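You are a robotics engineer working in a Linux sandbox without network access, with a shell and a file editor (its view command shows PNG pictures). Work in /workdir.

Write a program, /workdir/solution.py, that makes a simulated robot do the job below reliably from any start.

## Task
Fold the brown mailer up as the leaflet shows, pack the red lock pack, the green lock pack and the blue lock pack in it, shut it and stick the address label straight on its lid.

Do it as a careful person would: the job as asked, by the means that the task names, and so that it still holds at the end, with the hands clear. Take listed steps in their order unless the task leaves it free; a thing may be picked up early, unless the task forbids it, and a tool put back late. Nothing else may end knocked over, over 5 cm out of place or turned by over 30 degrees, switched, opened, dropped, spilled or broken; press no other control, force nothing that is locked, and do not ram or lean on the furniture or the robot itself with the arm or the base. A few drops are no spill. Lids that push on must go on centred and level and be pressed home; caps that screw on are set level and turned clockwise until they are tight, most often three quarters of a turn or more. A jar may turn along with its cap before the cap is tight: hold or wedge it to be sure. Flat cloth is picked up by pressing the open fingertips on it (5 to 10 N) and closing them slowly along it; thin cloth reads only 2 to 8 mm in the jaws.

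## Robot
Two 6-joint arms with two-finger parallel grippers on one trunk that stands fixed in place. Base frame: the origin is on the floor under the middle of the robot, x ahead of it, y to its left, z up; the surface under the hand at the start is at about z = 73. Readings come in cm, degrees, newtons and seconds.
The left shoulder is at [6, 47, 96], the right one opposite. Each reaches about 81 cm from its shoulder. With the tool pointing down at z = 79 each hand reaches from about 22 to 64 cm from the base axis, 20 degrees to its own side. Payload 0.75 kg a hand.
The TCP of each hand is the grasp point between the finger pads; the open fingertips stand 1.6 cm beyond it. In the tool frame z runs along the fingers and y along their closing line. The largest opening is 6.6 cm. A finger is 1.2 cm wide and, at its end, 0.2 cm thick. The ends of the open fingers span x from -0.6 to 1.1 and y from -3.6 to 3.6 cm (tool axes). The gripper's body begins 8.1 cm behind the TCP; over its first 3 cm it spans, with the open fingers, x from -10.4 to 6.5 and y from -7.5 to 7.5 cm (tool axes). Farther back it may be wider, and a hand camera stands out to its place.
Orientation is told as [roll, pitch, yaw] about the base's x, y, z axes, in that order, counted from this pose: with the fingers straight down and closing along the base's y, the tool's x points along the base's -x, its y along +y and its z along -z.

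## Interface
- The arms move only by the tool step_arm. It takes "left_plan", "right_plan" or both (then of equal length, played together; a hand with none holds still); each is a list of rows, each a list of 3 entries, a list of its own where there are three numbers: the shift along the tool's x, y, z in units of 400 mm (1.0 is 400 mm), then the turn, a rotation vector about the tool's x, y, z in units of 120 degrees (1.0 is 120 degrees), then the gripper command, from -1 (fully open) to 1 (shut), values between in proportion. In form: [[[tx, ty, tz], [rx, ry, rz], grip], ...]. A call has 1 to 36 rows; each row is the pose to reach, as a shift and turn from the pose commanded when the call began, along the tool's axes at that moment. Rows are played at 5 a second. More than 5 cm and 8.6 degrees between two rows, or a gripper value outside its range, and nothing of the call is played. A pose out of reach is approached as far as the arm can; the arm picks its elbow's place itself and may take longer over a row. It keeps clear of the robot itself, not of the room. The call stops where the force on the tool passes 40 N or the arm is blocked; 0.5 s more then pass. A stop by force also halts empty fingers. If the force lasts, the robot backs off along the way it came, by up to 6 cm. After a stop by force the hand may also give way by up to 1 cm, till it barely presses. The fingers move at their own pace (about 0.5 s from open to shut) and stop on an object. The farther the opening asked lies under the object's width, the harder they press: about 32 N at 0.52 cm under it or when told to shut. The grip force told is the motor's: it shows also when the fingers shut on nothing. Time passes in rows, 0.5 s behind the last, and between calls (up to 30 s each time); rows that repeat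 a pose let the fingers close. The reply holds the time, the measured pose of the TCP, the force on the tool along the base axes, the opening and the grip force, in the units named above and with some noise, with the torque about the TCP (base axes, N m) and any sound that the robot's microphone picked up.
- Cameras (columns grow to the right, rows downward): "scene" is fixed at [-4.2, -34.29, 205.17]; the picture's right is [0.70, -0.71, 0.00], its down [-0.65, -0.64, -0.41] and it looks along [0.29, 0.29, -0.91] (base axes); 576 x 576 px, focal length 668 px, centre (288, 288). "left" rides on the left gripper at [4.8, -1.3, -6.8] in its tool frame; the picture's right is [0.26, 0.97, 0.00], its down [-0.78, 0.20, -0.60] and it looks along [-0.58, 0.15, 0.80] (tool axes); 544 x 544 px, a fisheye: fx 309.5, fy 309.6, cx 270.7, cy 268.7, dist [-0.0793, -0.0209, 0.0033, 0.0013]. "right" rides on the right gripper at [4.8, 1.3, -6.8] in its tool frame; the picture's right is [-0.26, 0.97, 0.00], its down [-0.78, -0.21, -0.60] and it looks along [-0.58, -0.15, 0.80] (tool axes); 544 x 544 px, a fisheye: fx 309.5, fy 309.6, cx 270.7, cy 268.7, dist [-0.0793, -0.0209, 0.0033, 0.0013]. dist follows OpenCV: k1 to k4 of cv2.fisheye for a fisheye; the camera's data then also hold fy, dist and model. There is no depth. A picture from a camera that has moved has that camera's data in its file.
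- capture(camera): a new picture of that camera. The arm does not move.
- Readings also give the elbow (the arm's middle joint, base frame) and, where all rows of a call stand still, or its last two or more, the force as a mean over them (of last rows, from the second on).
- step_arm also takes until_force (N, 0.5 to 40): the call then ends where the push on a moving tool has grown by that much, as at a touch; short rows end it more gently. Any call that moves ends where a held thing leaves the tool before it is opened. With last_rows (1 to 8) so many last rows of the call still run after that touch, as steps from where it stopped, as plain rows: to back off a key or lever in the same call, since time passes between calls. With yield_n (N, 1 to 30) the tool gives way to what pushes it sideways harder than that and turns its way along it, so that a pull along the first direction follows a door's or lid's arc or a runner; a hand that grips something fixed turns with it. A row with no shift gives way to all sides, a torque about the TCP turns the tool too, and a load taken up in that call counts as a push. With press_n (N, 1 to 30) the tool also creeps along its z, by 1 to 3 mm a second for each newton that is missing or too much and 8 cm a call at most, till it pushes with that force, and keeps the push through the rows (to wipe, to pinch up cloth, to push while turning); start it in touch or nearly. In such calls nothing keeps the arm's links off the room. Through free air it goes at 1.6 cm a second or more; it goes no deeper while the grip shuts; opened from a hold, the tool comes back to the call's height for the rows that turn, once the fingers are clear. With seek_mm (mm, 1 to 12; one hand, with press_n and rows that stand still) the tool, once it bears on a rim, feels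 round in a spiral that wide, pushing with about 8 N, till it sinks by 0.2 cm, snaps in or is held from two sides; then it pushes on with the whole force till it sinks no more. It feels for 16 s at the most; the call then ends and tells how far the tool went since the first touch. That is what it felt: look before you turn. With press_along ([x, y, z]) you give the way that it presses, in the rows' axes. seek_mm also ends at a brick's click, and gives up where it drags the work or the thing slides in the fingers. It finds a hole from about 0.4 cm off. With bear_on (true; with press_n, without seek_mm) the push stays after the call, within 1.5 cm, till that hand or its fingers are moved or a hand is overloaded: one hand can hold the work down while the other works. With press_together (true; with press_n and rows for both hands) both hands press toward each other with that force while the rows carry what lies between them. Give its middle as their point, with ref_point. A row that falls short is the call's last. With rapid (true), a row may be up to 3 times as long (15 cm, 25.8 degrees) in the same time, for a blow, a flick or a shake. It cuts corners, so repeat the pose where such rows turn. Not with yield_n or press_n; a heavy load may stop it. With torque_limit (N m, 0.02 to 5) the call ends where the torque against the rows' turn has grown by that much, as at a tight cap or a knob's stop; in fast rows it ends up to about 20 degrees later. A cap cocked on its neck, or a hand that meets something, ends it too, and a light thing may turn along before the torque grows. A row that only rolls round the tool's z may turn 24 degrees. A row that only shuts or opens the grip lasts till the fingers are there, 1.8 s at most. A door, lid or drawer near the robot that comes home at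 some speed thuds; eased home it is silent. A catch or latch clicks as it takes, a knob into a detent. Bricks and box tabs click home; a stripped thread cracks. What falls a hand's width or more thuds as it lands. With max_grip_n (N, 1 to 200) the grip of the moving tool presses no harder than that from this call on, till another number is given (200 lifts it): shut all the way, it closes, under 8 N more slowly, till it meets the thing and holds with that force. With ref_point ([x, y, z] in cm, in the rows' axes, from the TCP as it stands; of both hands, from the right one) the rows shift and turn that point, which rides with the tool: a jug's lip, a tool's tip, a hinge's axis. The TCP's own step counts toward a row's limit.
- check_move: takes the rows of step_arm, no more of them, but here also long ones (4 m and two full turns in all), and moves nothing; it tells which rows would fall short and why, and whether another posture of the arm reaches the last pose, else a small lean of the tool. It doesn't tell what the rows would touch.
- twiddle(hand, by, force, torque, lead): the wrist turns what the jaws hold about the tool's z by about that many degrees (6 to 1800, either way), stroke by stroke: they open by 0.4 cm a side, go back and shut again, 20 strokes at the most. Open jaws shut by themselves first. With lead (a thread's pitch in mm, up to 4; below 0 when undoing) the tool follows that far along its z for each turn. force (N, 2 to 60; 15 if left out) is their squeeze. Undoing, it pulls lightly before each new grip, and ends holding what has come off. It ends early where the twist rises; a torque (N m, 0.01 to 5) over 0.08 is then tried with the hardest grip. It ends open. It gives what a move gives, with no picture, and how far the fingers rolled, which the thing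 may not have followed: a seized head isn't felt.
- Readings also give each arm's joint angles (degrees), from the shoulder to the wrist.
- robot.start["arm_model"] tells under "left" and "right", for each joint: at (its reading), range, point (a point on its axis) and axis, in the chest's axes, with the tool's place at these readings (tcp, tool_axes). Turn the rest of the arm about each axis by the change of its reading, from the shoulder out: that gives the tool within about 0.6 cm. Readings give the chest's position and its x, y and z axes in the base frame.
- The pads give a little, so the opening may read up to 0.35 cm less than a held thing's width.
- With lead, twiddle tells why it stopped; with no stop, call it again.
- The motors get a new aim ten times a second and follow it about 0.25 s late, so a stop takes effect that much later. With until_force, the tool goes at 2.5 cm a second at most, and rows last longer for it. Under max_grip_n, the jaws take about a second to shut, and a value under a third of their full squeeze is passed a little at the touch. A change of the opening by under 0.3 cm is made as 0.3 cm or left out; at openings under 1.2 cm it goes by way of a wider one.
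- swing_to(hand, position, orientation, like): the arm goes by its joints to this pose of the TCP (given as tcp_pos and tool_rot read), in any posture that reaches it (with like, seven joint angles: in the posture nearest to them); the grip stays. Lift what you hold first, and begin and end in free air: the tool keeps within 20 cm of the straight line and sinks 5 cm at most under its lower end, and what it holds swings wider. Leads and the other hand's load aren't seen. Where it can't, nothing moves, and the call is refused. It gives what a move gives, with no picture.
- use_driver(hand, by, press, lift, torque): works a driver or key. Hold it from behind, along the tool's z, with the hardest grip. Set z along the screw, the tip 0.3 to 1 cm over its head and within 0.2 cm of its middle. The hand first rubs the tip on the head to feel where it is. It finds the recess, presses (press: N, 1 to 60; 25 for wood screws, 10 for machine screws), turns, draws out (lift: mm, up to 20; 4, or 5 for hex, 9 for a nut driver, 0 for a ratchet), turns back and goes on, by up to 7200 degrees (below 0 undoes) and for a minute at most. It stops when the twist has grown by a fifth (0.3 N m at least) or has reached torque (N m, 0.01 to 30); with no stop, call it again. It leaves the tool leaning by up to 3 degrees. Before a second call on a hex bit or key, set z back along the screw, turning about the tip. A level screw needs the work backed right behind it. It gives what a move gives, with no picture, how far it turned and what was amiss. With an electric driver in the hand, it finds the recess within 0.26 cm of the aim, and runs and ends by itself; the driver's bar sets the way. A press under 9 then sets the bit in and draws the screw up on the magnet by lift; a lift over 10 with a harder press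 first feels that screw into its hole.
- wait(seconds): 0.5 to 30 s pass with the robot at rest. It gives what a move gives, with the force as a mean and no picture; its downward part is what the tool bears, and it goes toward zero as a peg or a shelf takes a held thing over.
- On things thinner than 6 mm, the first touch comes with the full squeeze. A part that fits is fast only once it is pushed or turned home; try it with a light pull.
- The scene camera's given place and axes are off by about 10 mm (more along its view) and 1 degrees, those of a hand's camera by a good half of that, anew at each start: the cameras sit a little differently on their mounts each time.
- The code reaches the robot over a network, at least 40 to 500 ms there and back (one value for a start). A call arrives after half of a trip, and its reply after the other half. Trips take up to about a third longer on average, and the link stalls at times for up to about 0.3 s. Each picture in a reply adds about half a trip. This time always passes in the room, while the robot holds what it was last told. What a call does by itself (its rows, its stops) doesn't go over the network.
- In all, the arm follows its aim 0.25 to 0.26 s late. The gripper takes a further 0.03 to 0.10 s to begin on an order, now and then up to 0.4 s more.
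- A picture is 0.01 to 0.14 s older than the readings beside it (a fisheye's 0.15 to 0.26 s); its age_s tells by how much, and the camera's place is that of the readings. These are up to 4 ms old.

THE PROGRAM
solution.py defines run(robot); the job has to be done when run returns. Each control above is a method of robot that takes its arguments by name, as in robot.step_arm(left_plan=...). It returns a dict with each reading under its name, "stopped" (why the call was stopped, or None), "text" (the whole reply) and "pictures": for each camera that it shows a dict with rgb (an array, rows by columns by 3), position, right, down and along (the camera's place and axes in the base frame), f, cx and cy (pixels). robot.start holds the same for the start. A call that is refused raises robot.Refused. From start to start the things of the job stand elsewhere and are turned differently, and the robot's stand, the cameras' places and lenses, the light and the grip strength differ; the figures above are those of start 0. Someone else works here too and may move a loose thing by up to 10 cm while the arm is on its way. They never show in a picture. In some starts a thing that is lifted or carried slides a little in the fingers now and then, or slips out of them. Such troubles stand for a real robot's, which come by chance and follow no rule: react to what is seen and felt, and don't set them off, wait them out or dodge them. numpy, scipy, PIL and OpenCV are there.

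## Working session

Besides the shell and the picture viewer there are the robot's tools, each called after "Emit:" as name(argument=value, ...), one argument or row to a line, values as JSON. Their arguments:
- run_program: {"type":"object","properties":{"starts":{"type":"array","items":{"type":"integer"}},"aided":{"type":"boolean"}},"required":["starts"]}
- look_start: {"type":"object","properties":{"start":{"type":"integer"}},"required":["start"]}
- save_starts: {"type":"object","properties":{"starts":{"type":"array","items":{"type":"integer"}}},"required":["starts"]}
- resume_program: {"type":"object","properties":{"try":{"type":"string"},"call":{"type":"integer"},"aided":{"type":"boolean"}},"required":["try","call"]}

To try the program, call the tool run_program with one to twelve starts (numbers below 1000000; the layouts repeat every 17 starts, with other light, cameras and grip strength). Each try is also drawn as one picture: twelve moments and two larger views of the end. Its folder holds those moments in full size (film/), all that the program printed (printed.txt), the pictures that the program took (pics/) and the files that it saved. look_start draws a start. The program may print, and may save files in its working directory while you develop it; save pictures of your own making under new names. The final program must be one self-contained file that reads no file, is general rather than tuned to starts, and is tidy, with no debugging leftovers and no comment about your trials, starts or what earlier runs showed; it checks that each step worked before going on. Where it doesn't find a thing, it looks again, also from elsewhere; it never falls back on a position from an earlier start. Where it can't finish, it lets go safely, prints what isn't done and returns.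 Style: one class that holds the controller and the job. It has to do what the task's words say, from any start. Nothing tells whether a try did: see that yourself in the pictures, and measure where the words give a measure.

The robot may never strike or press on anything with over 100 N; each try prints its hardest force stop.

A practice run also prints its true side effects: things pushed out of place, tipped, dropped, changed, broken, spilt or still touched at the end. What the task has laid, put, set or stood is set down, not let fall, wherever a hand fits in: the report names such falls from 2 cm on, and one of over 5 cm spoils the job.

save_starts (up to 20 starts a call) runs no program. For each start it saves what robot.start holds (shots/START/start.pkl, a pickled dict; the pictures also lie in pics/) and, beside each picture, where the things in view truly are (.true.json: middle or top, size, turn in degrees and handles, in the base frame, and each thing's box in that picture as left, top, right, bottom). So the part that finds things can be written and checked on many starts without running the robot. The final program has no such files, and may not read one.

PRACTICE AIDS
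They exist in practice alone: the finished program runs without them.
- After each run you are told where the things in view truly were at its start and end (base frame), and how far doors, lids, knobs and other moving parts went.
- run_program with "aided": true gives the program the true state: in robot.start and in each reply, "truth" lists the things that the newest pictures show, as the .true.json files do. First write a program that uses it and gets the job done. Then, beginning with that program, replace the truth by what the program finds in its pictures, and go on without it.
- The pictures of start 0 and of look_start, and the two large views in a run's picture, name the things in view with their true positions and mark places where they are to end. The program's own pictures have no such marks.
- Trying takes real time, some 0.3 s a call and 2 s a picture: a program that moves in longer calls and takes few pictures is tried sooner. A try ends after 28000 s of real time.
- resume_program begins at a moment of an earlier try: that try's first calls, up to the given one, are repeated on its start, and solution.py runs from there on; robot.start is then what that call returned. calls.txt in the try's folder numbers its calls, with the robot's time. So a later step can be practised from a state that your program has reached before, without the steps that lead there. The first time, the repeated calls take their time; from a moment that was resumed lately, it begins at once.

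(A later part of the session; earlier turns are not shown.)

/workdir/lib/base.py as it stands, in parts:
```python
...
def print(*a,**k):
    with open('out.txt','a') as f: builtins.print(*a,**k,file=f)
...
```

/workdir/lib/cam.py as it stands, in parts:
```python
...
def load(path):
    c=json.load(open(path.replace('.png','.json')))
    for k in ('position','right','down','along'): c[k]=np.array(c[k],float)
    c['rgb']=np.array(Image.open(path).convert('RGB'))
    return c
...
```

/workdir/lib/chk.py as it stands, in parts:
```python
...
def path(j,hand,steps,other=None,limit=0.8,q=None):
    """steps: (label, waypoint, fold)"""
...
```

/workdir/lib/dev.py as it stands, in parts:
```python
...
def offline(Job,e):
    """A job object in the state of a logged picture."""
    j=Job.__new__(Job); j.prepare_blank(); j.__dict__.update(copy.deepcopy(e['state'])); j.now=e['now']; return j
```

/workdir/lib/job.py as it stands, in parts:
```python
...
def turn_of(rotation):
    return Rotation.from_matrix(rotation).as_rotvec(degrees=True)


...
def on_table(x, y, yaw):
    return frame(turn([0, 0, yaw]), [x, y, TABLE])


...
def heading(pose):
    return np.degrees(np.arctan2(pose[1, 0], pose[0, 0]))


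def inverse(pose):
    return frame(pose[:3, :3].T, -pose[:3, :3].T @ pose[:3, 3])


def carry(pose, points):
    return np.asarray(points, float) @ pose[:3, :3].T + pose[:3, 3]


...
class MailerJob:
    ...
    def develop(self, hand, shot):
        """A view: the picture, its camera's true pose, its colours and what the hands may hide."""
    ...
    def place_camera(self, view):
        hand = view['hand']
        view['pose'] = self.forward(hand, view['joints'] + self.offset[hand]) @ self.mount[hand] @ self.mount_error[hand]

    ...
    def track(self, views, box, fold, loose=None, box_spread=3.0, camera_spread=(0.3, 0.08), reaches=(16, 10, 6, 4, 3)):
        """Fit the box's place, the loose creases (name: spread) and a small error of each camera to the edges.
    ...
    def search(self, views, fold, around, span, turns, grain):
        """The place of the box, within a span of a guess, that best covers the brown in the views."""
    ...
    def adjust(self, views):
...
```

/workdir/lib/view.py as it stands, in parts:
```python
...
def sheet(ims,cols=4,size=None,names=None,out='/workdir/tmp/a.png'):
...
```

Emit:
run_program(
  starts=[21,1,10,13],
  aided=true,
)

```text
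start 21: the program ran to its end; ended at 580 s after 269 calls; force stops 5, the hardest at 43 N; side effects: none; picture: runs/091_start21/film.png
truly, at the start (base frame, cm): brown mailer middle [28.7, -3.6, 73.1], turned -103.0 degrees; red lock pack middle [26.3, 26.7, 74.0], turned -96.0 degrees; brown mailer inside top [29.1, -3.6, 73.3], turned -103.0 degrees; green lock pack middle [37.5, 25.1, 74.0], turned 89.0 degrees; blue lock pack middle [45.9, 14.7, 74.0], turned -88.0 degrees; address label middle [49.5, -35.0, 80.5], turned -111.0 degrees; brown mailer left inner wall middle [33.1, 15.4, 73.1], turned to 0.0 degrees (shut 90.0, open 0.0); brown mailer left wall top middle [32.3, 12.0, 73.1], turned to 0.0 degrees (shut 90.0, open 0.0); brown mailer left outer wall middle [31.5, 8.6, 73.1], turned to -0.0 degrees (shut 90.0, open 0.0); brown mailer left front ear middle [22.7, 9.8, 73.1], turned to -0.0 degrees (shut 90.0, open 0.0); brown mailer right back ear middle [34.7, -16.9, 73.1], turned to 0.0 degrees (shut 90.0, open 0.0); brown mailer left back ear middle [40.0, 5.7, 73.1], turned to 0.0 degrees (shut 90.0, open 0.0); brown mailer right outer wall middle [25.8, -15.7, 73.1], turned to -0.0 degrees (shut 90.0, open 0.0); brown mailer back wall middle [37.5, -5.6, 73.1], turned to -0.0 degrees (shut 90.0, open 0.0); brown mailer right wall top middle [25.0, -19.1, 73.1], turned to 0.0 degrees (shut 90.0, open 0.0); brown mailer right inner wall middle [24.3, -22.5, 73.1], turned to 0.0 degrees (shut 90.0, open 0.0)
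truly, at the end (base frame, cm): brown mailer middle [39.4, 1.5, 73.1], turned -88.0 degrees; red lock pack middle [55.7, 18.8, 76.0], turned 0.0 degrees; brown mailer inside top [39.8, 1.5, 73.3], turned -88.0 degrees; green lock pack middle [55.7, 18.9, 74.0], turned 0.0 degrees; blue lock pack middle [55.6, 27.2, 74.0], turned 180.0 degrees; address label middle [49.5, -35.0, 80.5], turned -111.0 degrees; brown mailer left lid wing middle [48.6, 12.3, 84.5], turned to 13.3 degrees (shut 90.0, open 0.0); brown mailer left inner wall middle [38.9, 13.3, 80.6], turned to 59.2 degrees (shut 90.0, open 0.0); brown mailer left wall top middle [38.8, 15.3, 77.9], turned to 28.1 degrees (shut 90.0, open 0.0); brown mailer right lid wing middle [49.9, -8.7, 84.2], turned to 0.0 degrees (shut 90.0, open 0.0); brown mailer left back ear middle [42.9, 11.0, 76.5], turned to 81.7 degrees (shut 90.0, open 0.0); brown mailer left outer wall middle [38.9, 13.0, 75.4], turned to 45.0 degrees (shut 90.0, open 0.0); brown mailer left front ear middle [35.4, 10.7, 76.4], turned to 80.8 degrees (shut 90.0, open 0.0); brown mailer right inner wall middle [40.2, -17.6, 74.5], turned to 25.1 degrees (shut 90.0, open 0.0); brown mailer right back ear middle [47.0, -9.8, 76.0], turned to -14.8 degrees (shut 90.0, open 0.0); brown mailer right front ear middle [33.3, -10.4, 76.1], turned to -9.4 degrees (shut 90.0, open 0.0)
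truly, parts that move: brown mailer left inner wall turns from 90 (shut) to 0 (open) degrees: 0 at the start, 0 to 110.1 on the way, 59.2 at the end; brown mailer left wall top turns from 90 (shut) to 0 (open) degrees: 0 at the start, -3.8 to 55.6 on the way, 28.1 at the end; brown mailer left outer wall turns from 90 (shut) to 0 (open) degrees: -0 at the start, -0.4 to 90.4 on the way, 45 at the end; brown mailer left front ear turns from 90 (shut) to 0 (open) degrees: -0 at the start, -27.3 to 139.7 on the way, 80.8 at the end; brown mailer right back ear turns from 90 (shut) to 0 (open) degrees: 0 at the start, -32.9 to 0.1 on the way, -14.8 at the end; brown mailer left back ear turns from 90 (shut) to 0 (open) degrees: 0 at the start, -32.9 to 149.9 on the way, 81.7 at the end; brown mailer right outer wall turns from 90 (shut) to 0 (open) degrees: -0 at the start, -6.9 to 2.3 on the way, 0.1 at the end; brown mailer back wall turns from 90 (shut) to 0 (open) degrees: -0 at the start, -0.1 to 93.4 on the way, 83.9 at the end

start 1: the program ran to its end; ended at 531 s after 240 calls; force stops 5, the hardest at 49 N; side effects: none; picture: runs/091_start1/film.png
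truly, at the start (base frame, cm): brown mailer middle [25.8, 3.1, 73.1], turned -69.0 degrees; red lock pack middle [43.1, 15.8, 74.3], turned -174.0 degrees; brown mailer inside top [26.2, 3.2, 73.3], turned -69.0 degrees; green lock pack middle [31.3, 27.7, 74.0], turned -151.0 degrees; blue lock pack middle [52.3, 27.6, 74.0], turned 166.0 degrees; address label middle [26.6, -35.8, 80.5], turned -93.0 degrees; brown mailer right outer wall middle [30.4, -8.5, 73.1], turned to -0.0 degrees (shut 90.0, open 0.0); brown mailer right wall top middle [31.7, -11.8, 73.1], turned to -0.0 degrees (shut 90.0, open 0.0); brown mailer right front ear middle [21.8, -11.0, 73.1], turned to -0.0 degrees (shut 90.0, open 0.0); brown mailer right inner wall middle [32.9, -15.0, 73.1], turned to -0.0 degrees (shut 90.0, open 0.0); brown mailer right back ear middle [38.4, -4.5, 73.1], turned to 0.0 degrees (shut 90.0, open 0.0); brown mailer front wall middle [17.4, -0.2, 73.1], turned to 0.0 degrees (shut 90.0, open 0.0); brown mailer left lid wing middle [38.8, 19.5, 73.1], turned to 0.0 degrees (shut 90.0, open 0.0); brown mailer back wall middle [34.3, 6.4, 73.1], turned to -0.0 degrees (shut 90.0, open 0.0); brown mailer tuck flap middle [50.5, 12.7, 73.1], turned to 0.0 degrees (shut 90.0, open 0.0); brown mailer lid middle [42.5, 9.6, 73.1], turned to -0.0 degrees (shut 90.0, open 0.0)
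truly, at the end (base frame, cm): brown mailer middle [38.7, 2.1, 73.1], turned -94.0 degrees; red lock pack middle [57.2, 19.9, 74.0], turned 1.0 degrees; brown mailer inside top [39.1, 2.1, 73.3], turned -94.0 degrees; green lock pack middle [56.7, 19.6, 76.0], turned 1.0 degrees; blue lock pack middle [57.0, 28.0, 74.0], turned -180.0 degrees; address label middle [26.6, -35.8, 80.5], turned -93.0 degrees; brown mailer left inner wall middle [39.5, 13.0, 80.5], turned to 65.4 degrees (shut 90.0, open 0.0); brown mailer left lid wing middle [49.3, 11.8, 84.5], turned to 13.1 degrees (shut 90.0, open 0.0); brown mailer right lid wing middle [48.1, -9.2, 84.2], turned to 0.2 degrees (shut 90.0, open 0.0); brown mailer left wall top middle [39.7, 15.5, 78.4], turned to 28.8 degrees (shut 90.0, open 0.0); brown mailer left outer wall middle [39.6, 13.4, 75.6], turned to 50.5 degrees (shut 90.0, open 0.0); brown mailer left back ear middle [43.3, 10.7, 76.6], turned to 91.6 degrees (shut 90.0, open 0.0); brown mailer left front ear middle [36.1, 11.5, 76.2], turned to 86.8 degrees (shut 90.0, open 0.0); brown mailer right back ear middle [44.5, -10.0, 76.1], turned to -5.1 degrees (shut 90.0, open 0.0); brown mailer right inner wall middle [37.2, -17.1, 74.1], turned to 17.2 degrees (shut 90.0, open 0.0); brown mailer right wall top middle [37.5, -13.8, 73.2], turned to 0.6 degrees (shut 90.0, open 0.0)
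truly, parts that move: brown mailer right outer wall turns from 90 (shut) to 0 (open) degrees: -0 at the start, -0.2 to 2.4 on the way, 0 at the end; brown mailer right wall top turns from 90 (shut) to 0 (open) degrees: -0 at the start, -0.6 to 3.2 on the way, 0.6 at the end; brown mailer right front ear turns from 90 (shut) to 0 (open) degrees: -0 at the start, -51.3 to 1.7 on the way, -12.6 at the end; brown mailer right inner wall turns from 90 (shut) to 0 (open) degrees: -0 at the start, -0.1 to 42.5 on the way, 17.2 at the end; brown mailer right back ear turns from 90 (shut) to 0 (open) degrees: 0 at the start, -17.6 to 0.2 on the way, -5.1 at the end; brown mailer front wall turns from 90 (shut) to 0 (open) degrees: 0 at the start, 0 to 152.8 on the way, 90.2 at the end; brown mailer left lid wing turns from 90 (shut) to 0 (open) degrees: 0 at the start, 0 to 42.4 on the way, 13.1 at the end; brown mailer back wall turns from 90 (shut) to 0 (open) degrees: -0 at the start, -0.1 to 109.9 on the way, 91.2 at the end

start 10: the program ran to its end; ended at 19 s after 15 calls; force stops 0; side effects: none; picture: runs/091_start10/film.png
truly, at the start (base frame, cm): brown mailer middle [30.3, -12.0, 73.1], turned -80.0 degrees; red lock pack middle [28.2, 17.7, 74.0], turned -17.0 degrees; brown mailer inside top [30.7, -11.9, 73.3], turned -80.0 degrees; green lock pack middle [41.7, 15.7, 74.0], turned 69.0 degrees; blue lock pack middle [63.7, 17.7, 74.0], turned 58.0 degrees; address label middle [40.3, -37.2, 80.5], turned -121.0 degrees; brown mailer left inner wall middle [26.8, 7.1, 73.1], turned to 0.0 degrees (shut 90.0, open 0.0); brown mailer left back ear middle [37.0, 1.0, 73.1], turned to 0.0 degrees (shut 90.0, open 0.0); brown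 mailer left wall top middle [27.4, 3.7, 73.1], turned to 0.0 degrees (shut 90.0, open 0.0); brown mailer left outer wall middle [28.1, 0.3, 73.1], turned to -0.0 degrees (shut 90.0, open 0.0); brown mailer left lid wing middle [46.1, 1.6, 73.1], turned to 0.0 degrees (shut 90.0, open 0.0); brown mailer right outer wall middle [32.5, -24.3, 73.1], turned to -0.0 degrees (shut 90.0, open 0.0); brown mailer right wall top middle [33.1, -27.7, 73.1], turned to 0.0 degrees (shut 90.0, open 0.0); brown mailer right front ear middle [23.6, -25.0, 73.1], turned to -0.0 degrees (shut 90.0, open 0.0); brown mailer right back ear middle [41.1, -21.8, 73.1], turned to 0.0 degrees (shut 90.0, open 0.0); brown mailer front wall middle [21.4, -13.6, 73.1], turned to 0.0 degrees (shut 90.0, open 0.0)
truly, at the end (base frame, cm): brown mailer middle [30.3, -12.0, 73.1], turned -80.0 degrees; red lock pack middle [28.2, 17.7, 74.0], turned -17.0 degrees; brown mailer inside top [30.7, -11.9, 73.3], turned -80.0 degrees; green lock pack middle [41.7, 15.7, 74.0], turned 69.0 degrees; blue lock pack middle [63.7, 17.7, 74.0], turned 58.0 degrees; address label middle [40.3, -37.2, 80.5], turned -121.0 degrees; brown mailer right outer wall middle [32.5, -24.3, 73.1], turned to -0.0 degrees (shut 90.0, open 0.0); brown mailer right wall top middle [33.1, -27.7, 73.1], turned to 0.0 degrees (shut 90.0, open 0.0); brown mailer right front ear middle [23.6, -25.0, 73.1], turned to -0.0 degrees (shut 90.0, open 0.0); brown mailer right back ear middle [41.1, -21.8, 73.1], turned to 0.0 degrees (shut 90.0, open 0.0); brown mailer front wall middle [21.4, -13.6, 73.1], turned to 0.0 degrees (shut 90.0, open 0.0); brown mailer back wall middle [39.2, -10.4, 73.1], turned to -0.0 degrees (shut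 90.0, open 0.0); brown mailer left inner wall middle [26.8, 7.1, 73.1], turned to 0.0 degrees (shut 90.0, open 0.0); brown mailer right inner wall middle [33.7, -31.1, 73.1], turned to 0.0 degrees (shut 90.0, open 0.0); brown mailer left wall top middle [27.4, 3.7, 73.1], turned to 0.0 degrees (shut 90.0, open 0.0); brown mailer left back ear middle [37.0, 1.0, 73.1], turned to 0.0 degrees (shut 90.0, open 0.0)
truly, parts that move: brown mailer left inner wall turns from 90 (shut) to 0 (open) degrees: 0 at the start, 0 to 0 on the way, 0 at the end; brown mailer left back ear turns from 90 (shut) to 0 (open) degrees: 0 at the start, 0 to 0 on the way, 0 at the end; brown mailer left wall top turns from 90 (shut) to 0 (open) degrees: 0 at the start, 0 to 0 on the way, 0 at the end; brown mailer left outer wall turns from 90 (shut) to 0 (open) degrees: -0 at the start, -0 to -0 on the way, -0 at the end; brown mailer left lid wing turns from 90 (shut) to 0 (open) degrees: 0 at the start, 0 to 0 on the way, 0 at the end; brown mailer right outer wall turns from 90 (shut) to 0 (open) degrees: -0 at the start, -0 to -0 on the way, -0 at the end; brown mailer right wall top turns from 90 (shut) to 0 (open) degrees: 0 at the start, 0 to 0 on the way, 0 at the end; brown mailer right front ear turns from 90 (shut) to 0 (open) degrees: -0 at the start, -0 to -0 on the way, -0 at the end

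start 13: the program ran to its end; ended at 86 s after 53 calls; force stops 0; side effects: none; picture: runs/091_start13/film.png
truly, at the start (base frame, cm): brown mailer middle [23.9, -6.0, 73.1], turned -82.0 degrees; red lock pack middle [21.3, 22.8, 74.0], turned 13.0 degrees; brown mailer inside top [24.2, -5.9, 73.3], turned -82.0 degrees; green lock pack middle [31.2, 22.1, 74.0], turned -74.0 degrees; blue lock pack middle [40.6, 22.2, 74.0], turned -93.0 degrees; address label middle [49.8, -33.9, 80.5], turned -124.0 degrees; brown mailer right back ear middle [34.4, -16.2, 73.1], turned to 0.0 degrees (shut 90.0, open 0.0); brown mailer left lid wing middle [40.1, 7.1, 73.1], turned to 0.0 degrees (shut 90.0, open 0.0); brown mailer right outer wall middle [25.7, -18.3, 73.1], turned to -0.0 degrees (shut 90.0, open 0.0); brown mailer back wall middle [32.8, -4.6, 73.1], turned to -0.0 degrees (shut 90.0, open 0.0); brown mailer right wall top middle [26.2, -21.8, 73.1], turned to 0.0 degrees (shut 90.0, open 0.0); brown mailer right lid wing middle [43.2, -13.7, 73.1], turned to 0.0 degrees (shut 90.0, open 0.0); brown mailer right inner wall middle [26.7, -25.2, 73.1], turned to 0.0 degrees (shut 90.0, open 0.0); brown mailer left back ear middle [31.0, 6.8, 73.1], turned to 0.0 degrees (shut 90.0, open 0.0); brown mailer lid middle [41.6, -3.3, 73.1], turned to -0.0 degrees (shut 90.0, open 0.0); brown mailer right front ear middle [16.7, -18.8, 73.1], turned to -0.0 degrees (shut 90.0, open 0.0)
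truly, at the end (base frame, cm): brown mailer middle [23.9, -6.0, 73.1], turned -82.0 degrees; red lock pack middle [21.3, 22.8, 74.0], turned 13.0 degrees; brown mailer inside top [24.2, -5.9, 73.3], turned -82.0 degrees; green lock pack middle [57.4, 14.5, 74.0], turned 0.0 degrees; blue lock pack middle [56.2, 22.7, 74.0], turned 1.0 degrees; address label middle [49.8, -33.9, 80.5], turned -124.0 degrees; brown mailer left lid wing middle [40.1, 7.1, 73.1], turned to 0.0 degrees (shut 90.0, open 0.0); brown mailer left back ear middle [31.0, 6.8, 73.1], turned to 0.0 degrees (shut 90.0, open 0.0); label feeder middle [53.0, -36.0, 76.7], turned -124.0 degrees; brown mailer right inner wall middle [26.7, -25.2, 73.1], turned to 0.0 degrees (shut 90.0, open 0.0); brown mailer right wall top middle [26.2, -21.8, 73.1], turned to 0.0 degrees (shut 90.0, open 0.0); brown mailer left inner wall middle [21.0, 13.2, 73.1], turned to 0.0 degrees (shut 90.0, open 0.0); brown mailer right back ear middle [34.4, -16.2, 73.1], turned to 0.0 degrees (shut 90.0, open 0.0); brown mailer left wall top middle [21.5, 9.8, 73.1], turned to 0.0 degrees (shut 90.0, open 0.0); brown mailer right outer wall middle [25.7, -18.3, 73.1], turned to -0.0 degrees (shut 90.0, open 0.0); brown mailer left outer wall middle [22.0, 6.4, 73.1], turned to -0.0 degrees (shut 90.0, open 0.0)
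truly, parts that move: brown mailer right back ear turns from 90 (shut) to 0 (open) degrees: 0 at the start, 0 to 0 on the way, 0 at the end; brown mailer left lid wing turns from 90 (shut) to 0 (open) degrees: 0 at the start, 0 to 0 on the way, 0 at the end; brown mailer right outer wall turns from 90 (shut) to 0 (open) degrees: -0 at the start, -0 to -0 on the way, -0 at the end; brown mailer back wall turns from 90 (shut) to 0 (open) degrees: -0 at the start, -0 to -0 on the way, -0 at the end; brown mailer right wall top turns from 90 (shut) to 0 (open) degrees: 0 at the start, 0 to 0 on the way, 0 at the end; brown mailer right lid wing turns from 90 (shut) to 0 (open) degrees: 0 at the start, 0 to 0 on the way, 0 at the end; brown mailer right inner wall turns from 90 (shut) to 0 (open) degrees: 0 at the start, 0 to 0 on the way, 0 at the end; brown mailer left back ear turns from 90 (shut) to 0 (open) degrees: 0 at the start, 0 to 0 on the way, 0 at the end
```

```bash
cd /workdir; for d in $(ls -d runs/* | tail -4); do echo "#### $d"; grep -E "^==|look|Error|Failed|poor|flat|  !|  \?" $d/out.txt | cut -c1-170 | tail -50; done
```

```text
#### runs/091_start1
== survey @20 t=26.6
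   ?40 {'l leaflet': 0.0}
   ?41 {'l leaflet': 0.0}
   ?43 {'l leaflet': 0.0}
   ?52 {'l leaflet': 0.0}
  look16 [25.7  3.3] 21.0 err [-0.2  0.2 -0. ] good 353/388
== clear_table @58 t=93.8
  look18 [27.6  0.9] 2.0 err [-0.2  0.1 -0. ] good 357/378
  look20 [27.9  0.6] 1.4 err [-0.1  0.1 -0.6] good 361/385 Lwing 16/18 back 0/None
  look23 [27.8  0.5] 1.7 err [-0.1  0.  -0.3] good 511/543 back 38/None Lwing 18/19 lid 1/None
== raise_lid @90 t=172.1
  look25 [36.9  0.9] 0.5 err [ 0.1 -0.1 -0.5] good 509/664
   ?99 {'r platform': 0.4}
   ?100 {'r platform': 0.1}
  look27 [37.3  1.1] 0.7 err [-0.1  0.  -0.3] good 597/671 front 3/None back 33/None
   ?110 {'r platform': 0.1}
  look29 [37.6  0.8] -3.5 err [-0.1  0.  -0.5] good 574/669 front 19/None back 30/None
  look33 [37.7  0.8] -3.4 err [-0.1 -0.  -0.4] good 685/765 front 91/None back 30/None Lfront ear -28/-27 Rfront ear -29/-27
== fold_front @136 t=311.8
   ?142 {'l leaflet': 0.3}
  look37 [37.6  0.9] -2.5 err [-0.1  0.  -0.5] good 659/738 back 78/None lid -18/None Lback ear -6/-5 Rback ear -6/-5 Lwing 12/13 front 91/None
== fold_back @164 t=368.3
  look39 [37.6  0.5] -2.6 err [-0.2 -0.  -0.6] good 665/718 Linner 17/18 back 77/None
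  look41 [37.8  1. ] -2.0 err [-0.1  0.1 -0. ] good 649/694 Rinner 17/17 back 76/None
== open_sides @188 t=422.7
  look47 [37.9  0.9] -2.0 err [-0.  0.  0.] good 654/699 Lfront ear 73/75 Lback ear 75/75 front 83/None back 73/None lid -19/None Linner 17/18
== fold_left_ears @207 t=468.3
   !226 [505.1] stopped in row 7 (left hand): the force on the tool passed its limit at 49 N (the readings are from after the stop); the commanded pose is now the measure
   !231 [514.9] stopped in row 6 (left hand): the force on the tool passed its limit at 40 N (the readings are from after the stop); the commanded pose is now the measure
   !232 [516.2] stopped in row 4 (left hand): the force on the tool passed its limit at 44 N (the readings are from after the stop); the commanded pose is now the measure
   !233 [519.2] stopped in row 12 (left hand): the force on the tool passed its limit at 40 N (the readings are from after the stop); the commanded pose is now the measur
   !234 [520.5] stopped in row 4 (left hand): the force on the tool passed its limit at 47 N (the readings are from after the stop); the commanded pose is now the measure
   flat False clicks 0
  look59 [39.4  2.2] -6.4 err [ 0.7  0.1 -2.4] good 350/710 lid -32/None Rinner 18/17 Rfront ear -21/None Rback ear -8/-5
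    raise Failed('the left side could not be rolled in')
RuntimeError: the left side could not be rolled in
#### runs/091_start10
    raise Failed('the flat mailer was not found')
RuntimeError: the flat mailer was not found
#### runs/091_start13
== survey @20 t=26.6
   ?38 {'l leaflet': 0.3}
   ?39 {'l leaflet': 1.1}
   ?41 {'l leaflet': 0.4}
   !42 [67.9] left hand out of reach, approached as far as the arm can: row 12 (row 12: the arm would meet the robot's body; short by 0.6 cm and 1.0 degrees)
   ?42 {'l platform': 2.0}
   ?44 {'l platform': 0.1}
   !46 [75.1] left hand out of reach, approached as far as the arm can: row 12 (row 12: the arm would meet the robot's body; short by 0.7 cm and 3.0 degrees)
   ?46 {'l platform': 1.9}
   ?48 {'l platform': 0.2}
   !50 [82.2] left hand out of reach, approached as far as the arm can: row 12 (row 12: the arm would meet the robot's body; short by 1.0 cm and 4.0 degrees)
   ?50 {'l platform': 2.0}
   ?52 {'l platform': 0.0}
    raise Failed(f'the {colour} pack could not be picked up')
RuntimeError: the red pack could not be picked up
#### runs/091_start21
== survey @24 t=31.4
   ?46 {'l leaflet': 0.2}
  look18 [28.9 -3.2] -13.2 err [ 0.2  0.4 -0.2] good 399/432
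== clear_table @63 t=104.2
  look20 [28.3  0.7] -0.6 err [0.1 0.4 0.4] good 359/383
  look22 [28.7  0.1] -1.5 err [ 0.2  0.3 -0.5] good 376/405 Lwing 13/None back 0/None
  look25 [28.3  0.1] -0.4 err [ 0.2  0.3 -0.4] good 519/561 back 36/None Lwing 15/16 lid 1/None
== raise_lid @93 t=180.1
  look27 [36.4  1.2] 0.3 err [0.4 0.5 0.3] good 492/652
  look29 [37.1  1. ] 0.8 err [ 0.3  0.5 -0.2] good 487/654
   ?108 {'r platform': 0.2}
  look31 [37.5  1. ] -1.2 err [ 0.2  0.4 -0.2] good 546/653 front 19/None back 30/None
   !126 [266.7] stopped in row 1 (left hand): the force on the tool passed its limit at 40 N (the readings are from after the stop); the commanded pose is now the measure
  look35 [38.5  1. ] 1.9 err [ 0.3  0.4 -0.1] good 629/715 front 87/None back 30/None Lfront ear -13/-12 Rfront ear -13/-12
== fold_front @136 t=303.4
  look39 [38.4  1.1] 3.3 err [0.3 0.5 0.3] good 644/747 back 83/None lid -20/-21 Lback ear -15/-15 Rback ear -15/-15 Lwing 12/12 front 87/None
== fold_back @166 t=363.8
  look41 [38.7  0.3] 2.7 err [ 0.3  0.4 -0.3] good 647/728 Linner 12/11 back 82/None
  look43 [38.9 -0.2] 2.1 err [0.2 0.4 0.1] good 656/717 Linner 16/16 back 82/None
  look45 [39.   0.6] 3.4 err [ 0.3  0.4 -0.6] good 628/689 Rinner 12/13 back 81/None
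  look47 [39.   1.3] 4.0 err [ 0.3  0.5 -0. ] good 662/746 Rinner 25/25 back 80/None
== open_sides @215 t=474.2
  look53 [39.   1.3] 4.2 err [0.3 0.4 0.2] good 726/825 Lfront ear 74/77 Lback ear 72/74 front 78/None back 77/None lid -22/None Linner 16/16
== fold_left_ears @234 t=519.3
   !260 [564.8] stopped in row 6 (left hand): the force on the tool passed its limit at 41 N (the readings are from after the stop); the commanded pose is now the measure
   !261 [566.3] stopped in row 4 (left hand): the force on the tool passed its limit at 43 N (the readings are from after the stop); the commanded pose is now the measure
   !262 [568.9] stopped in row 11 (left hand): the force on the tool passed its limit at 40 N (the readings are from after the stop); the commanded pose is now the measur
   !263 [570.2] stopped in row 4 (left hand): the force on the tool passed its limit at 42 N (the readings are from after the stop); the commanded pose is now the measure
   flat False clicks 0
  look65 [40.3  1.9] 0.8 err [ 0.9  0.4 -1.2] good 386/759 lid -32/None Rinner 26/25 Rfront ear -16/-9 Rback ear -18/-15
    raise Failed('the left side could not be rolled in')
RuntimeError: the left side could not be rolled in
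```

```bash
cd /workdir && ls -l --time-style=full-iso runs/091_*/out.txt runs/091_*/pics/000_left.png runs/091_*/marks.pkl 2>/dev/null | cut -c30-; for s in 21 1; do echo "### $s"; sed -n '/== raise_lid/,$p' runs/091_start$s/out.txt | grep -v "^  *!\|^  *?\|look" | sed 's/, R[a-z ]* -\?[0-9]*//g' | cut -c1-150 | head -90; done
```

```text
80 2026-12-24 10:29:27.705443209 +0000 runs/091_start1/marks.pkl
31 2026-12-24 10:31:25.331004617 +0000 runs/091_start1/out.txt
33 1970-01-01 00:00:00.000000000 +0000 runs/091_start1/pics/000_left.png
41 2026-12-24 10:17:56.105208281 +0000 runs/091_start10/out.txt
06 1970-01-01 00:00:00.000000000 +0000 runs/091_start10/pics/000_left.png
04 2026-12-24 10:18:07.037209419 +0000 runs/091_start13/marks.pkl
10 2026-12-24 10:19:35.656006217 +0000 runs/091_start13/out.txt
86 1970-01-01 00:00:00.000000000 +0000 runs/091_start13/pics/000_left.png
80 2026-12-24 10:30:34.103201041 +0000 runs/091_start21/marks.pkl
14 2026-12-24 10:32:22.303889462 +0000 runs/091_start21/out.txt
54 1970-01-01 00:00:00.000000000 +0000 runs/091_start21/pics/000_left.png
### 21
== raise_lid @93 t=180.1
   roll 40 True 6.14
   r tip [-10.34   2.83   3.3 ] miss [-1.46  0.46 -0.48] F [-2.  5. -7.] w 3.19
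  pic32 : front 44, back 31, Louter 1, Lwing 16 | box 37.3 0.6 73.1 -1.0 tilt 0
   front 146 10.1 [-10.5, -10.9, 7.7]
   front 156 3.9 [2.2, 2.9, 1.6]
   front 160 1.6 [-2.4, 1.6, 13.5]
   front 162 -0.2 [-6.3, -3.8, 14.3]
  pic33 : front 146, back 31, Lfront ear -27 | box 37.7 0.8 73.1 -1.0 tilt 0
== fold_front @136 t=303.4
   clamp right [0.23 0.28] 0.5 [np.float64(0.24), np.float64(0.34)] [-9.5, -6.4, 24.2] [0.09, -0.85, -0.2]
   l tip [ 6.53  6.8  14.09] miss [ 1.02 -0.12  1.61] F [-4.  3.  3.] w 0.25
  pic36 : Lwing 5, lid 8, back 83 | box 38.2 0.6 73.3 3.0 tilt 1
   bear 8 2.85 [-2.9, 9.3, 25.1]
   bear 26.0 0.66 [-5.1, 3.2, 24.8]
   bear 26.0 0.38 [-3.7, 3.1, 21.3]
   bear 26.0 0.24 [-2.6, 2.1, 20.6]
   bear 26.0 0.14 [-2.5, 1.1, 20.1]
   bear 26.0 0.03 [-2.2, 0.6, 20.2]
   bear 26.0 0.01 [-2.8, -0.3, 19.3]
   bear 26.0 -0.02 [-3.4, -0.6, 18.5]
   bear 26.0 -0.07 [-3.7, 0.0, 18.5]
  pic37 : Lwing 5, lid -49, Lback ear -33, Lfront ear -12 | box 38.2 0.6 73.1 3.0 tilt 0
== fold_back @166 t=363.8
   roll 44 True 5.45
   roll 44 True 5.57
   roll 44 True 5.85
   roll 44 True 5.7
== open_sides @215 t=474.2
   clamp right [0.21 0.23] 0.2 [np.float64(0.22), np.float64(0.27)] [-8.5, -8.7, 26.2] [0.15, -0.27, -0.14]
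  pic49 : Lfront ear 140, front 79, Lback ear -15 | box 38.7 0.9 73.1 4.0 tilt 0
  pic51 : Lback ear 135, Lfront ear 77, back 76 | box 38.7 0.9 73.1 4.0 tilt 0
== fold_left_ears @234 t=519.3
  [16.8  3.5] l tip [-0.61 16.59  3.6 ] miss [ 0.18 -0.13  0.14] F [-1.  1. -9.] w 6.59
  pic54 : Linner 21, Ltop 3, front 88, Louter 22, Lfront ear 77, Lback ear 74, back 76 | box 38.6 1.0 73.1 4.0 tilt 0
  [14.3  6.6] l tip [-0.11 14.47  6.96] miss [0.63 0.2  0.4 ] F [ 1.  1. -7.] w 6.59
  pic55 : Linner 21, Ltop 4, front 88, Louter 48, Lback ear 74, Lfront ear 84, Lwing 13 | box 38.6 1.1 73.1 4.0 tilt 0
  [6.9 6.7] l tip [0.61 7.   7.61] miss [1.34 0.23 0.93] F [-6.  9.  5.] w 6.59
  pic56 : Linner 38, Ltop 33, front 88, Louter 90, Lback ear 93, Lfront ear 90, back 74 | box 38.6 1.1 73.1 4.0 tilt 0
  [6.7 6.7] l tip [0.65 6.5  7.75] miss [ 1.39 -0.01  1.01] F [ 2. -2.  7.] w 0.27
  pic57 : Linner 42, Ltop 41, front 88, Louter 84, Lback ear 88, Lfront ear 89, Lwing 13 | box 38.7 1.1 73.1 4.0 tilt 0
  [5.8 6.7] l tip [0.79 5.54 7.85] miss [ 1.52 -0.18  1.14] F [-6. 10.  3.] w 0.3
  pic58 : Linner 39, Ltop 42, front 88, Louter 88, Lback ear 89, Lfront ear 89, back 74 | box 38.7 1.1 73.1 4.0 tilt 0
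  [5.6 6.7] l tip [0.91 5.33 7.98] miss [ 1.59 -0.15  1.23] F [  8. -12.  -2.] w 6.55
  pic59 : Linner 38, Ltop 43, front 88, Louter 87, Lback ear 88, Lfront ear 89, Lwing 13 | box 38.7 1.1 73.1 4.0 tilt 0
  [5.3 4.8] l tip [0.93 4.85 6.2 ] miss [ 1.66 -0.31  1.34] F [-5.  8.  5.] w 4.6
  pic60 : Ltop 54, Linner 46, Louter 90, Lback ear 103, front 88, Lfront ear 90, back 75, Lwing 13 | box 38.7 1.1 73.1 4.0 tilt 0
  [7.3 1.3] l tip [1.36 6.29 4.14] miss [ 2.1  -0.62  2.77] F [-2.  1. 23.] w 2.96
  pic61 : Ltop 39, Linner 102, Louter 90, Lback ear 92, Lfront ear 90, front 88, back 76 | box 38.9 1.1 73.1 4.0 tilt 0
  [9.  1.6] l tip [1.33 8.08 3.95] miss [ 2.08 -0.65  2.33] F [ 6. -9.  7.] w 2.62
  pic62 : Ltop 36, Linner 110, Louter 89, Lback ear 89, Lfront ear 90, front 88, back 76 | box 38.9 1.1 73.1 4.0 tilt 0
   flat False clicks 0
  pic63 : Linner 73, Ltop 42, front 84, Lback ear 130, Louter 68, Lfront ear 86, back 84, Lwing 13 | box 38.7 1.1 73.1 5.0 tilt 0
Traceback (most recent call last):
  File "/workdir/lib/dev.py", line 93, in launch
    try: script(j)
         ~~~~~~^^^
  File "solution.py", line 1694, in script
    f(); j.mark(f.__name__)
    ~^^
  File "solution.py", line 1594, in fold_left_side
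    raise Failed('the left side could not be rolled in')
RuntimeError: the left side could not be rolled in

end @269 t=579.8
### 1
== raise_lid @90 t=172.1
   roll 40 False 4.49
   roll 40 True 6.12
   r tip [-10.5    2.89   3.46] miss [-1.59  0.46 -0.35] F [-1.  8. -6.] w 3.19
  pic30 : front 43, back 31, Louter 1, Ltop 1, lid -1, Lwing 19 | box 37.7 0.8 73.1 -3.0 tilt 0
   front 146 11.2 [-10.6, -10.7, 7.9]
   front 157 1.5 [-8.6, -9.2, 15.4]
   front 159 -0.8 [-13.9, -15.9, 15.8]
  pic31 : front 153, back 31, Lfront ear -51, Ltop 1 | box 37.8 0.8 73.1 -3.0 tilt 0
== fold_front @136 t=311.8
   clamp right [0.3  0.32] 0.2 [np.float64(0.27), np.float64(0.37)] [-10.8, -8.4, 28.2] [0.0, -0.82, -0.26]
   l tip [ 5.96  7.4  12.3 ] miss [ 0.5   0.37 -0.15] F [-4.  4.  2.] w 0.22
  pic34 : Lwing 6, lid 5, back 86 | box 37.5 0.9 73.3 -2.0 tilt 1
   bear 8 0.88 [-3.9, 9.3, 18.9]
   bear 15.0 0.01 [-7.2, 11.0, 24.4]
   bear 15.0 -0.19 [-5.8, 8.7, 22.7]
   bear 13.5 -0.19 [-1.2, 5.7, 13.0]
   bear 12.0 -0.12 [-4.5, 6.5, 7.4]
   bear 12.0 -0.09 [-3.6, 5.3, 7.0]
   bear 12.0 -0.07 [-3.7, 5.4, 7.2]
   bear 12.0 -0.07 [-3.6, 6.5, 6.6]
   bear 12.0 -0.05 [-3.6, 6.6, 6.5]
  pic35 : Lwing 5, lid -44, Lback ear -14, Lfront ear -27 | box 37.7 0.9 73.2 -2.0 tilt 0
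== fold_back @164 t=368.3
   roll 44 True 6.05
   roll 44 True 5.52
== open_sides @188 t=422.7
   clamp right [0.28 0.27] -0.2 [np.float64(0.27), np.float64(0.28)] [-6.2, -5.3, 21.6] [0.13, -0.02, -0.09]
  pic43 : Lfront ear 145, front 83, Lback ear -5 | box 37.9 0.9 73.2 -2.0 tilt 0
  pic45 : Lback ear 138, Lfront ear 82, back 75 | box 37.9 0.9 73.1 -2.0 tilt 0
== fold_left_ears @207 t=468.3
  [16.8  3.5] l tip [-0.85 17.    3.25] miss [-0.03  0.2  -0.22] F [  0.   1. -10.] w 6.6
  pic48 : Linner 24, Ltop 4, Louter 20, front 88, Lfront ear 76, Lback ear 75 | box 37.7 1.1 73.1 -2.0 tilt 0
  [14.3  6.6] l tip [-0.67 14.63  6.4 ] miss [ 0.14  0.26 -0.18] F [ 1.  2. -7.] w 6.6
  pic49 : Linner 24, Ltop 4, front 90, Louter 50, Lfront ear 87, Lback ear 75, Lwing 13 | box 37.7 1.1 73.1 -2.0 tilt 0
  [6.9 6.7] l tip [-0.1   7.4   7.01] miss [0.72 0.5  0.31] F [-6.  8. 10.] w 6.55
  pic50 : Linner 40, Ltop 54, front 92, Louter 90, Lback ear 99, Lfront ear 90, back 72 | box 37.8 1.0 73.1 -3.0 tilt 0
  [6.7 6.7] l tip [-0.51  6.73  6.82] miss [0.28 0.08 0.1 ] F [ 4. -5.  4.] w 0.29
  pic51 : Linner 48, Ltop 54, Louter 86, Lfront ear 89, front 92, Lback ear 88, back 72 | box 37.9 1.1 73.1 -3.0 tilt 0
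  [5.8 6.7] l tip [-0.63  5.9   6.68] miss [ 0.16  0.07 -0.02] F [-5.  8.  4.] w 0.36
  pic52 : Linner 50, Ltop 52, Louter 89, front 92, Lfront ear 90, Lback ear 94, back 72 | box 37.9 1.1 73.1 -3.0 tilt 0
  [5.6 6.7] l tip [-0.8   5.57  6.8 ] miss [ 0.01 -0.04  0.11] F [  7. -11.  -2.] w 6.6
  pic53 : Ltop 54, Linner 48, Louter 85, Lfront ear 89, front 92, Lback ear 88, Lwing 13 | box 37.9 1.1 73.1 -3.0 tilt 0
  [5.3 4.8] l tip [-0.61  5.33  4.75] miss [ 0.18  0.03 -0.04] F [-6.  8.  5.] w 4.61
  pic54 : Linner 85, Ltop 40, Louter 88, Lfront ear 90, Lback ear 89, front 92, back 72 | box 37.9 1.1 73.1 -3.0 tilt 0
  [7.3 1.3] l tip [-0.25  6.2   4.41] miss [0. 0. 0.] F [-3.  5.  1.] w 3.24
  pic55 : Linner 109, Ltop 28, Louter 90, Lfront ear 90, Lback ear 90, front 92, back 73 | box 38.1 0.8 73.2 -3.0 tilt 0
  [9.  1.6] l tip [-0.04  7.99  4.21] miss [ 0.68 -0.93  2.6 ] F [-7.  8. 37.] w 2.93
  pic56 : Linner 112, Ltop 30, Louter 89, Lfront ear 90, Lback ear 89, front 92, back 75 | box 38.2 0.7 73.1 -3.0 tilt 0
   flat False clicks 0
  pic57 : Linner 78, Ltop 35, Lfront ear 89, front 90, Louter 77, Lback ear 157, back 92 | box 38.6 2.1 73.1 -4.0 tilt 0
Traceback (most recent call last):
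  File "/workdir/lib/dev.py", line 93, in launch
    try: script(j)
         ~~~~~~^^^
  File "solution.py", line 1694, in script
    f(); j.mark(f.__name__)
    ~^^
  File "solution.py", line 1594, in fold_left_side
    raise Failed('the left side could not be rolled in')
RuntimeError: the left side could not be rolled in

end @240 t=530.7
```

```bash
cd /workdir && sed -n '120,130p' runs/091_start21/calls.txt | cut -c1-400; grep -h "stopped in" runs/0*/out.txt runs/0*/printed.txt 2>/dev/null | awk '{print length($0), $0}' | sort -rn | head -4 | cut -c1-600; grep -h "out of reach" runs/0*/out.txt runs/0*/printed.txt 2>/dev/null | awk '{print length($0), $0}' | sort -rn | head -2 | cut -c1-600; cat > tmp/t2.py <<'EOF'
import sys; sys.path.insert(0,'/workdir/lib')
from chk import *
import pickle
L=pickle.load(open('/workdir/runs/091_start10/log.pkl','rb'))
j=dev.offline(MailerJob,L[0]); V=[]
for e in L:
    j.now=e['now']; V.append(j.develop(e['cam'],e['pic']))
print(j.grey)
b=j.search(V[:2], j.fold, on_table(28, 0, 5), 18, range(-48, 49, 6), 2.0); print(b[:2,3],heading(b))
ims=[]
for v in V:
    start = j.search([v], j.fold, b, 3, range(-9, 10, 3), 0.75)
    _, _, (camera,), edges = j.track([v], start, j.fold, box_spread=1e-3, camera_spread=(3, 1),reaches=(24, 20, 14, 9, 6, 4, 3))
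    print(v['hand'],start[:2,3],round(heading(start)),edges['good'].sum(),len(edges['good']))
    ims+=[v['rgb'][::-1,::-1]]
ims+=[np.repeat((v['card']*255*(1-0.6*v['hidden']))[::-1,::-1,None],3,2).astype(np.uint8) for v in V[:5]]
view.sheet(ims,5,340)
EOF
python3 tmp/t2.py
```

```text
120 254.2 s step_arm
121 259.9 s step_arm
122 262.1 s step_arm
123 262.2 s capture
124 264.8 s step_arm
125 265.6 s step_arm
126 266.7 s step_arm
127 267.7 s step_arm
128 268.6 s step_arm
129 287.2 s wait
130 287.3 s capture
446 [28.9] r cmd 29.4 -16.8 75.7/30 0 -6 got 29.2 -21.8 76.1/29 2 -11 F [-1. -2.  6.] w 6.6 stopped in row 5 (right hand): the force on the tool passed its limit at 46 N (the readings are from after the stop); the commanded pose is now the measured one stops so far: 4, the hardest at 55 N stopped in row 5 (right hand): the force on the tool passed its limit at 46 N (the readings are from after the stop); the commanded pose is now the measured one
446 [26.8] r cmd 29.3 -17.8 75.7/30 0 -6 got 29.1 -21.8 76.1/29 1 -10 F [-2. -1.  3.] w 6.6 stopped in row 5 (right hand): the force on the tool passed its limit at 46 N (the readings are from after the stop); the commanded pose is now the measured one stops so far: 3, the hardest at 55 N stopped in row 5 (right hand): the force on the tool passed its limit at 46 N (the readings are from after the stop); the commanded pose is now the measured one
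445 [24.6] r cmd 29.2 -18.8 75.7/30 0 -6 got 29.1 -21.8 76.1/30 1 -9 F [-2. -0.  5.] w 6.6 stopped in row 5 (right hand): the force on the tool passed its limit at 55 N (the readings are from after the stop); the commanded pose is now the measured one stops so far: 2, the hardest at 55 N stopped in row 5 (right hand): the force on the tool passed its limit at 55 N (the readings are from after the stop); the commanded pose is now the measured one
442 [22.6] r cmd 29.1 -19.8 75.7/30 0 -6 got 29.0 -21.8 76.2/30 1 -8 F [0. 0. 3.] w 6.6 stopped in row 4 (right hand): the force on the tool passed its limit at 46 N (the readings are from after the stop); the commanded pose is now the measured one stops so far: 1, the hardest at 46 N stopped in row 4 (right hand): the force on the tool passed its limit at 46 N (the readings are from after the stop); the commanded pose is now the measured one
317    !48 [68.7] right hand out of reach, approached as far as the arm can: row 3 (row 3: the arm would meet the robot's body; short by 0.5 cm and 0.0 degrees) stopped in row 3 (right hand): the force on the tool passed its limit at 53 N (the readings are from after the stop); the commanded pose is now the measured one
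269 [10.5] l cmd [31.36 -0.96 73.61] [  -0.  -15. -103.] got [31.66 -1.5  74.73] [   1.1  -16.2 -103.1] F [-0.3  2.8 21.6] w 6.56  right hand out of reach, approached as far as the arm can: row 1 (row 1: the arm would meet the robot's body; short by 1.5 cm and 0.0 degrees)
{'left': array([0.3, 0.1], dtype=float32), 'right': array([0.2, 0.1], dtype=float32)}
[ 32. -12.] 11.000000000000002
left [ 29.8 -12.8] 8 54 55
right [ 31.2 -10.5] 11 197 198
left [ 29.8 -12. ] 8 79 82
right [32. -9.] 5 51 84
left [ 29.8 -12.8] 8 194 243
right [ 32.  -13.5] 14 149 163
left [ 29.  -12.8] 8 182 253
right [ 32.8 -13.5] 17 127 160
left [ 29.  -12.8] 8 199 244
right [ 30.5 -10.5] 11 183 183
```

View /workdir/tmp/a.png

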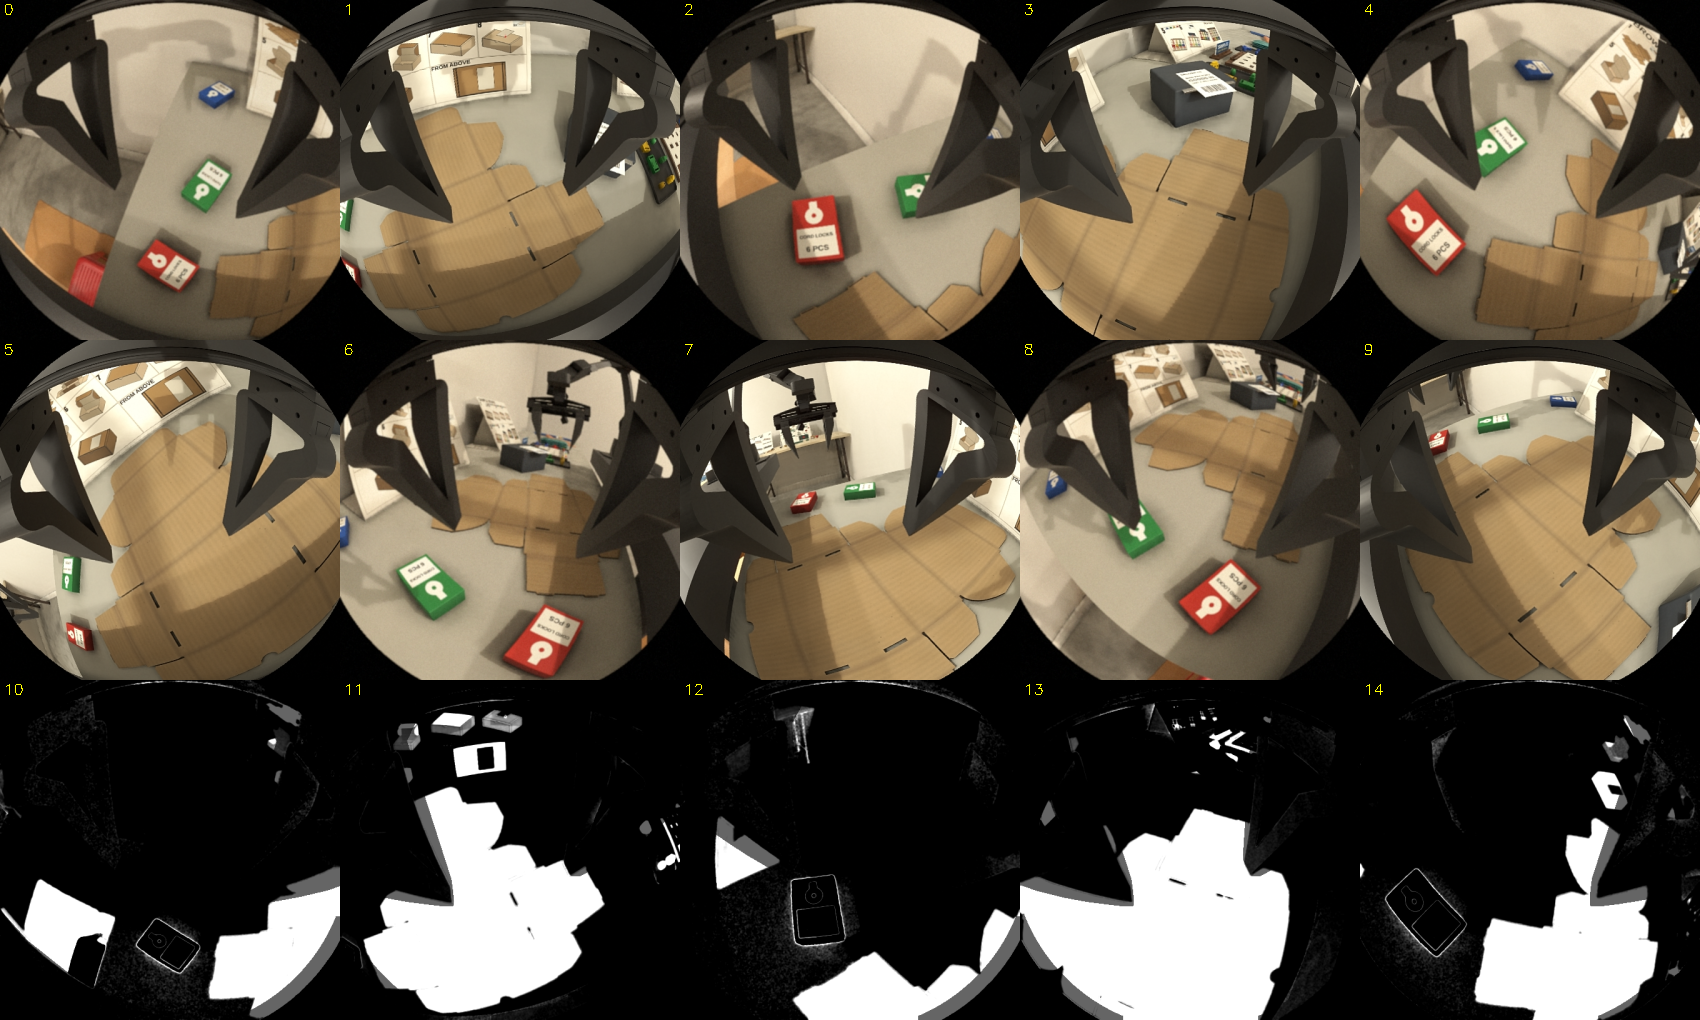

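```bash
cd /workdir && cat > tmp/t3.py <<'EOF'
import sys,time; sys.path.insert(0,'/workdir/lib')
from chk import *
import pickle,glob
def load(d,n=10):
    L=pickle.load(open(d+'/log.pkl','rb'))[:n]
    j=dev.offline(MailerJob,L[0]); V=[]
    for e in L:
        j.now=e['now']; V.append(j.develop(e['cam'],e['pic']))
    T=[t for e in L for t in e['truth'] or [] if t['name']=='brown mailer'][0]
    return j,V,T
if __name__=='__main__':
  for d in sys.argv[1:]:
    j,V,T=load(d); t=time.time()
    ok=j.adjust(V); print(d,ok,j.box[:2,3]-T['centre'][:2],round(heading(j.box)-T['yaw']-90,1),j.offset['left'],j.offset['right'],round(time.time()-t,1))
    for v in V:
        j.place_camera(v); b,_,(c,),e=j.track([v],j.box,j.fold,box_spread=1e-3,camera_spread=(3,1),reaches=(24,20,14,9,6,4,3)); E=v['pose']@inverse(c); p=np.r_[v['pose'][:2,3]+6*v['pose'][:2,2],73]
        print('  ',v['hand'],e['good'].sum(),len(e['good']),(carry(E,p)-p).round(2).tolist(),turn_of(E[:3,:3]))
EOF
python3 tmp/t3.py runs/091_start10 runs/091_start21
```

```text
runs/091_start10 False [-0.3 -0.4] 0.2 [ 0.1 -0.1  0.3  0.4 -0.2  2.6] [-0.7 -2.7  1.8  1.3  3.1  0.6] 1.8
   left 54 55 [0.05, -0.03, -0.07] [ 0.2 -0.1 -0.1]
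   right 198 198 [-0.15, -0.4, -0.22] [ 0.2 -0.9 -0.2]
   left 79 82 [-0.05, 0.02, -0.02] [-0.2 -0.4  0.3]
   right 86 88 [-0.17, -0.95, 0.02] [ 0.6 -0.5 -0.2]
   left 195 244 [0.03, -0.01, -0.09] [-0.2 -0.2  0.1]
   right 160 161 [-0.34, 0.37, 0.0] [-0.  -0.6  0.1]
   left 180 253 [0.01, -0.06, -0.14] [ 0.1 -0.1 -0.1]
   right 160 163 [-1.12, 0.97, 0.4] [-0.5 -0.7  0.2]
   left 198 244 [-0.09, 0.05, 0.04] [ 0.  -0.1  0. ]
   right 182 182 [-0.53, 0.52, -0.08] [-0.1 -0.6  0.1]
runs/091_start21 True [0.2 0.3] -0.3 [-1.2  0.3 -0.4  2.9 -0.3 -0.1] [-0.3  0.1 -0.2  2.2 -1.3  0.3] 1.5
   left 92 92 [0.01, 0.02, 0.01] [ 0.1  0.5 -0.1]
   right 161 165 [-0.02, 0.07, -0.0] [-0.3 -0.5  0. ]
   left 105 108 [0.03, -0.01, 0.05] [-0.7  0.2 -0.1]
   right 97 101 [0.01, -0.06, -0.06] [-0.2 -0.2  0.1]
   left 159 163 [-0.22, -0.02, -0.03] [ 0.1 -0.6  0.1]
   right 146 149 [-0.02, 0.09, 0.16] [-0.5  0.2 -0.3]
   left 202 255 [-0.03, -0.01, 0.0] [-0.2  0.3 -0.2]
   right 181 205 [0.0, 0.0, 0.08] [-0.1  0.3  0.1]
   left 198 224 [0.04, -0.01, 0.03] [-0.  -0.4  0.1]
   right 164 168 [0.01, -0.01, -0.04] [-0.3 -0.1 -0.1]
```

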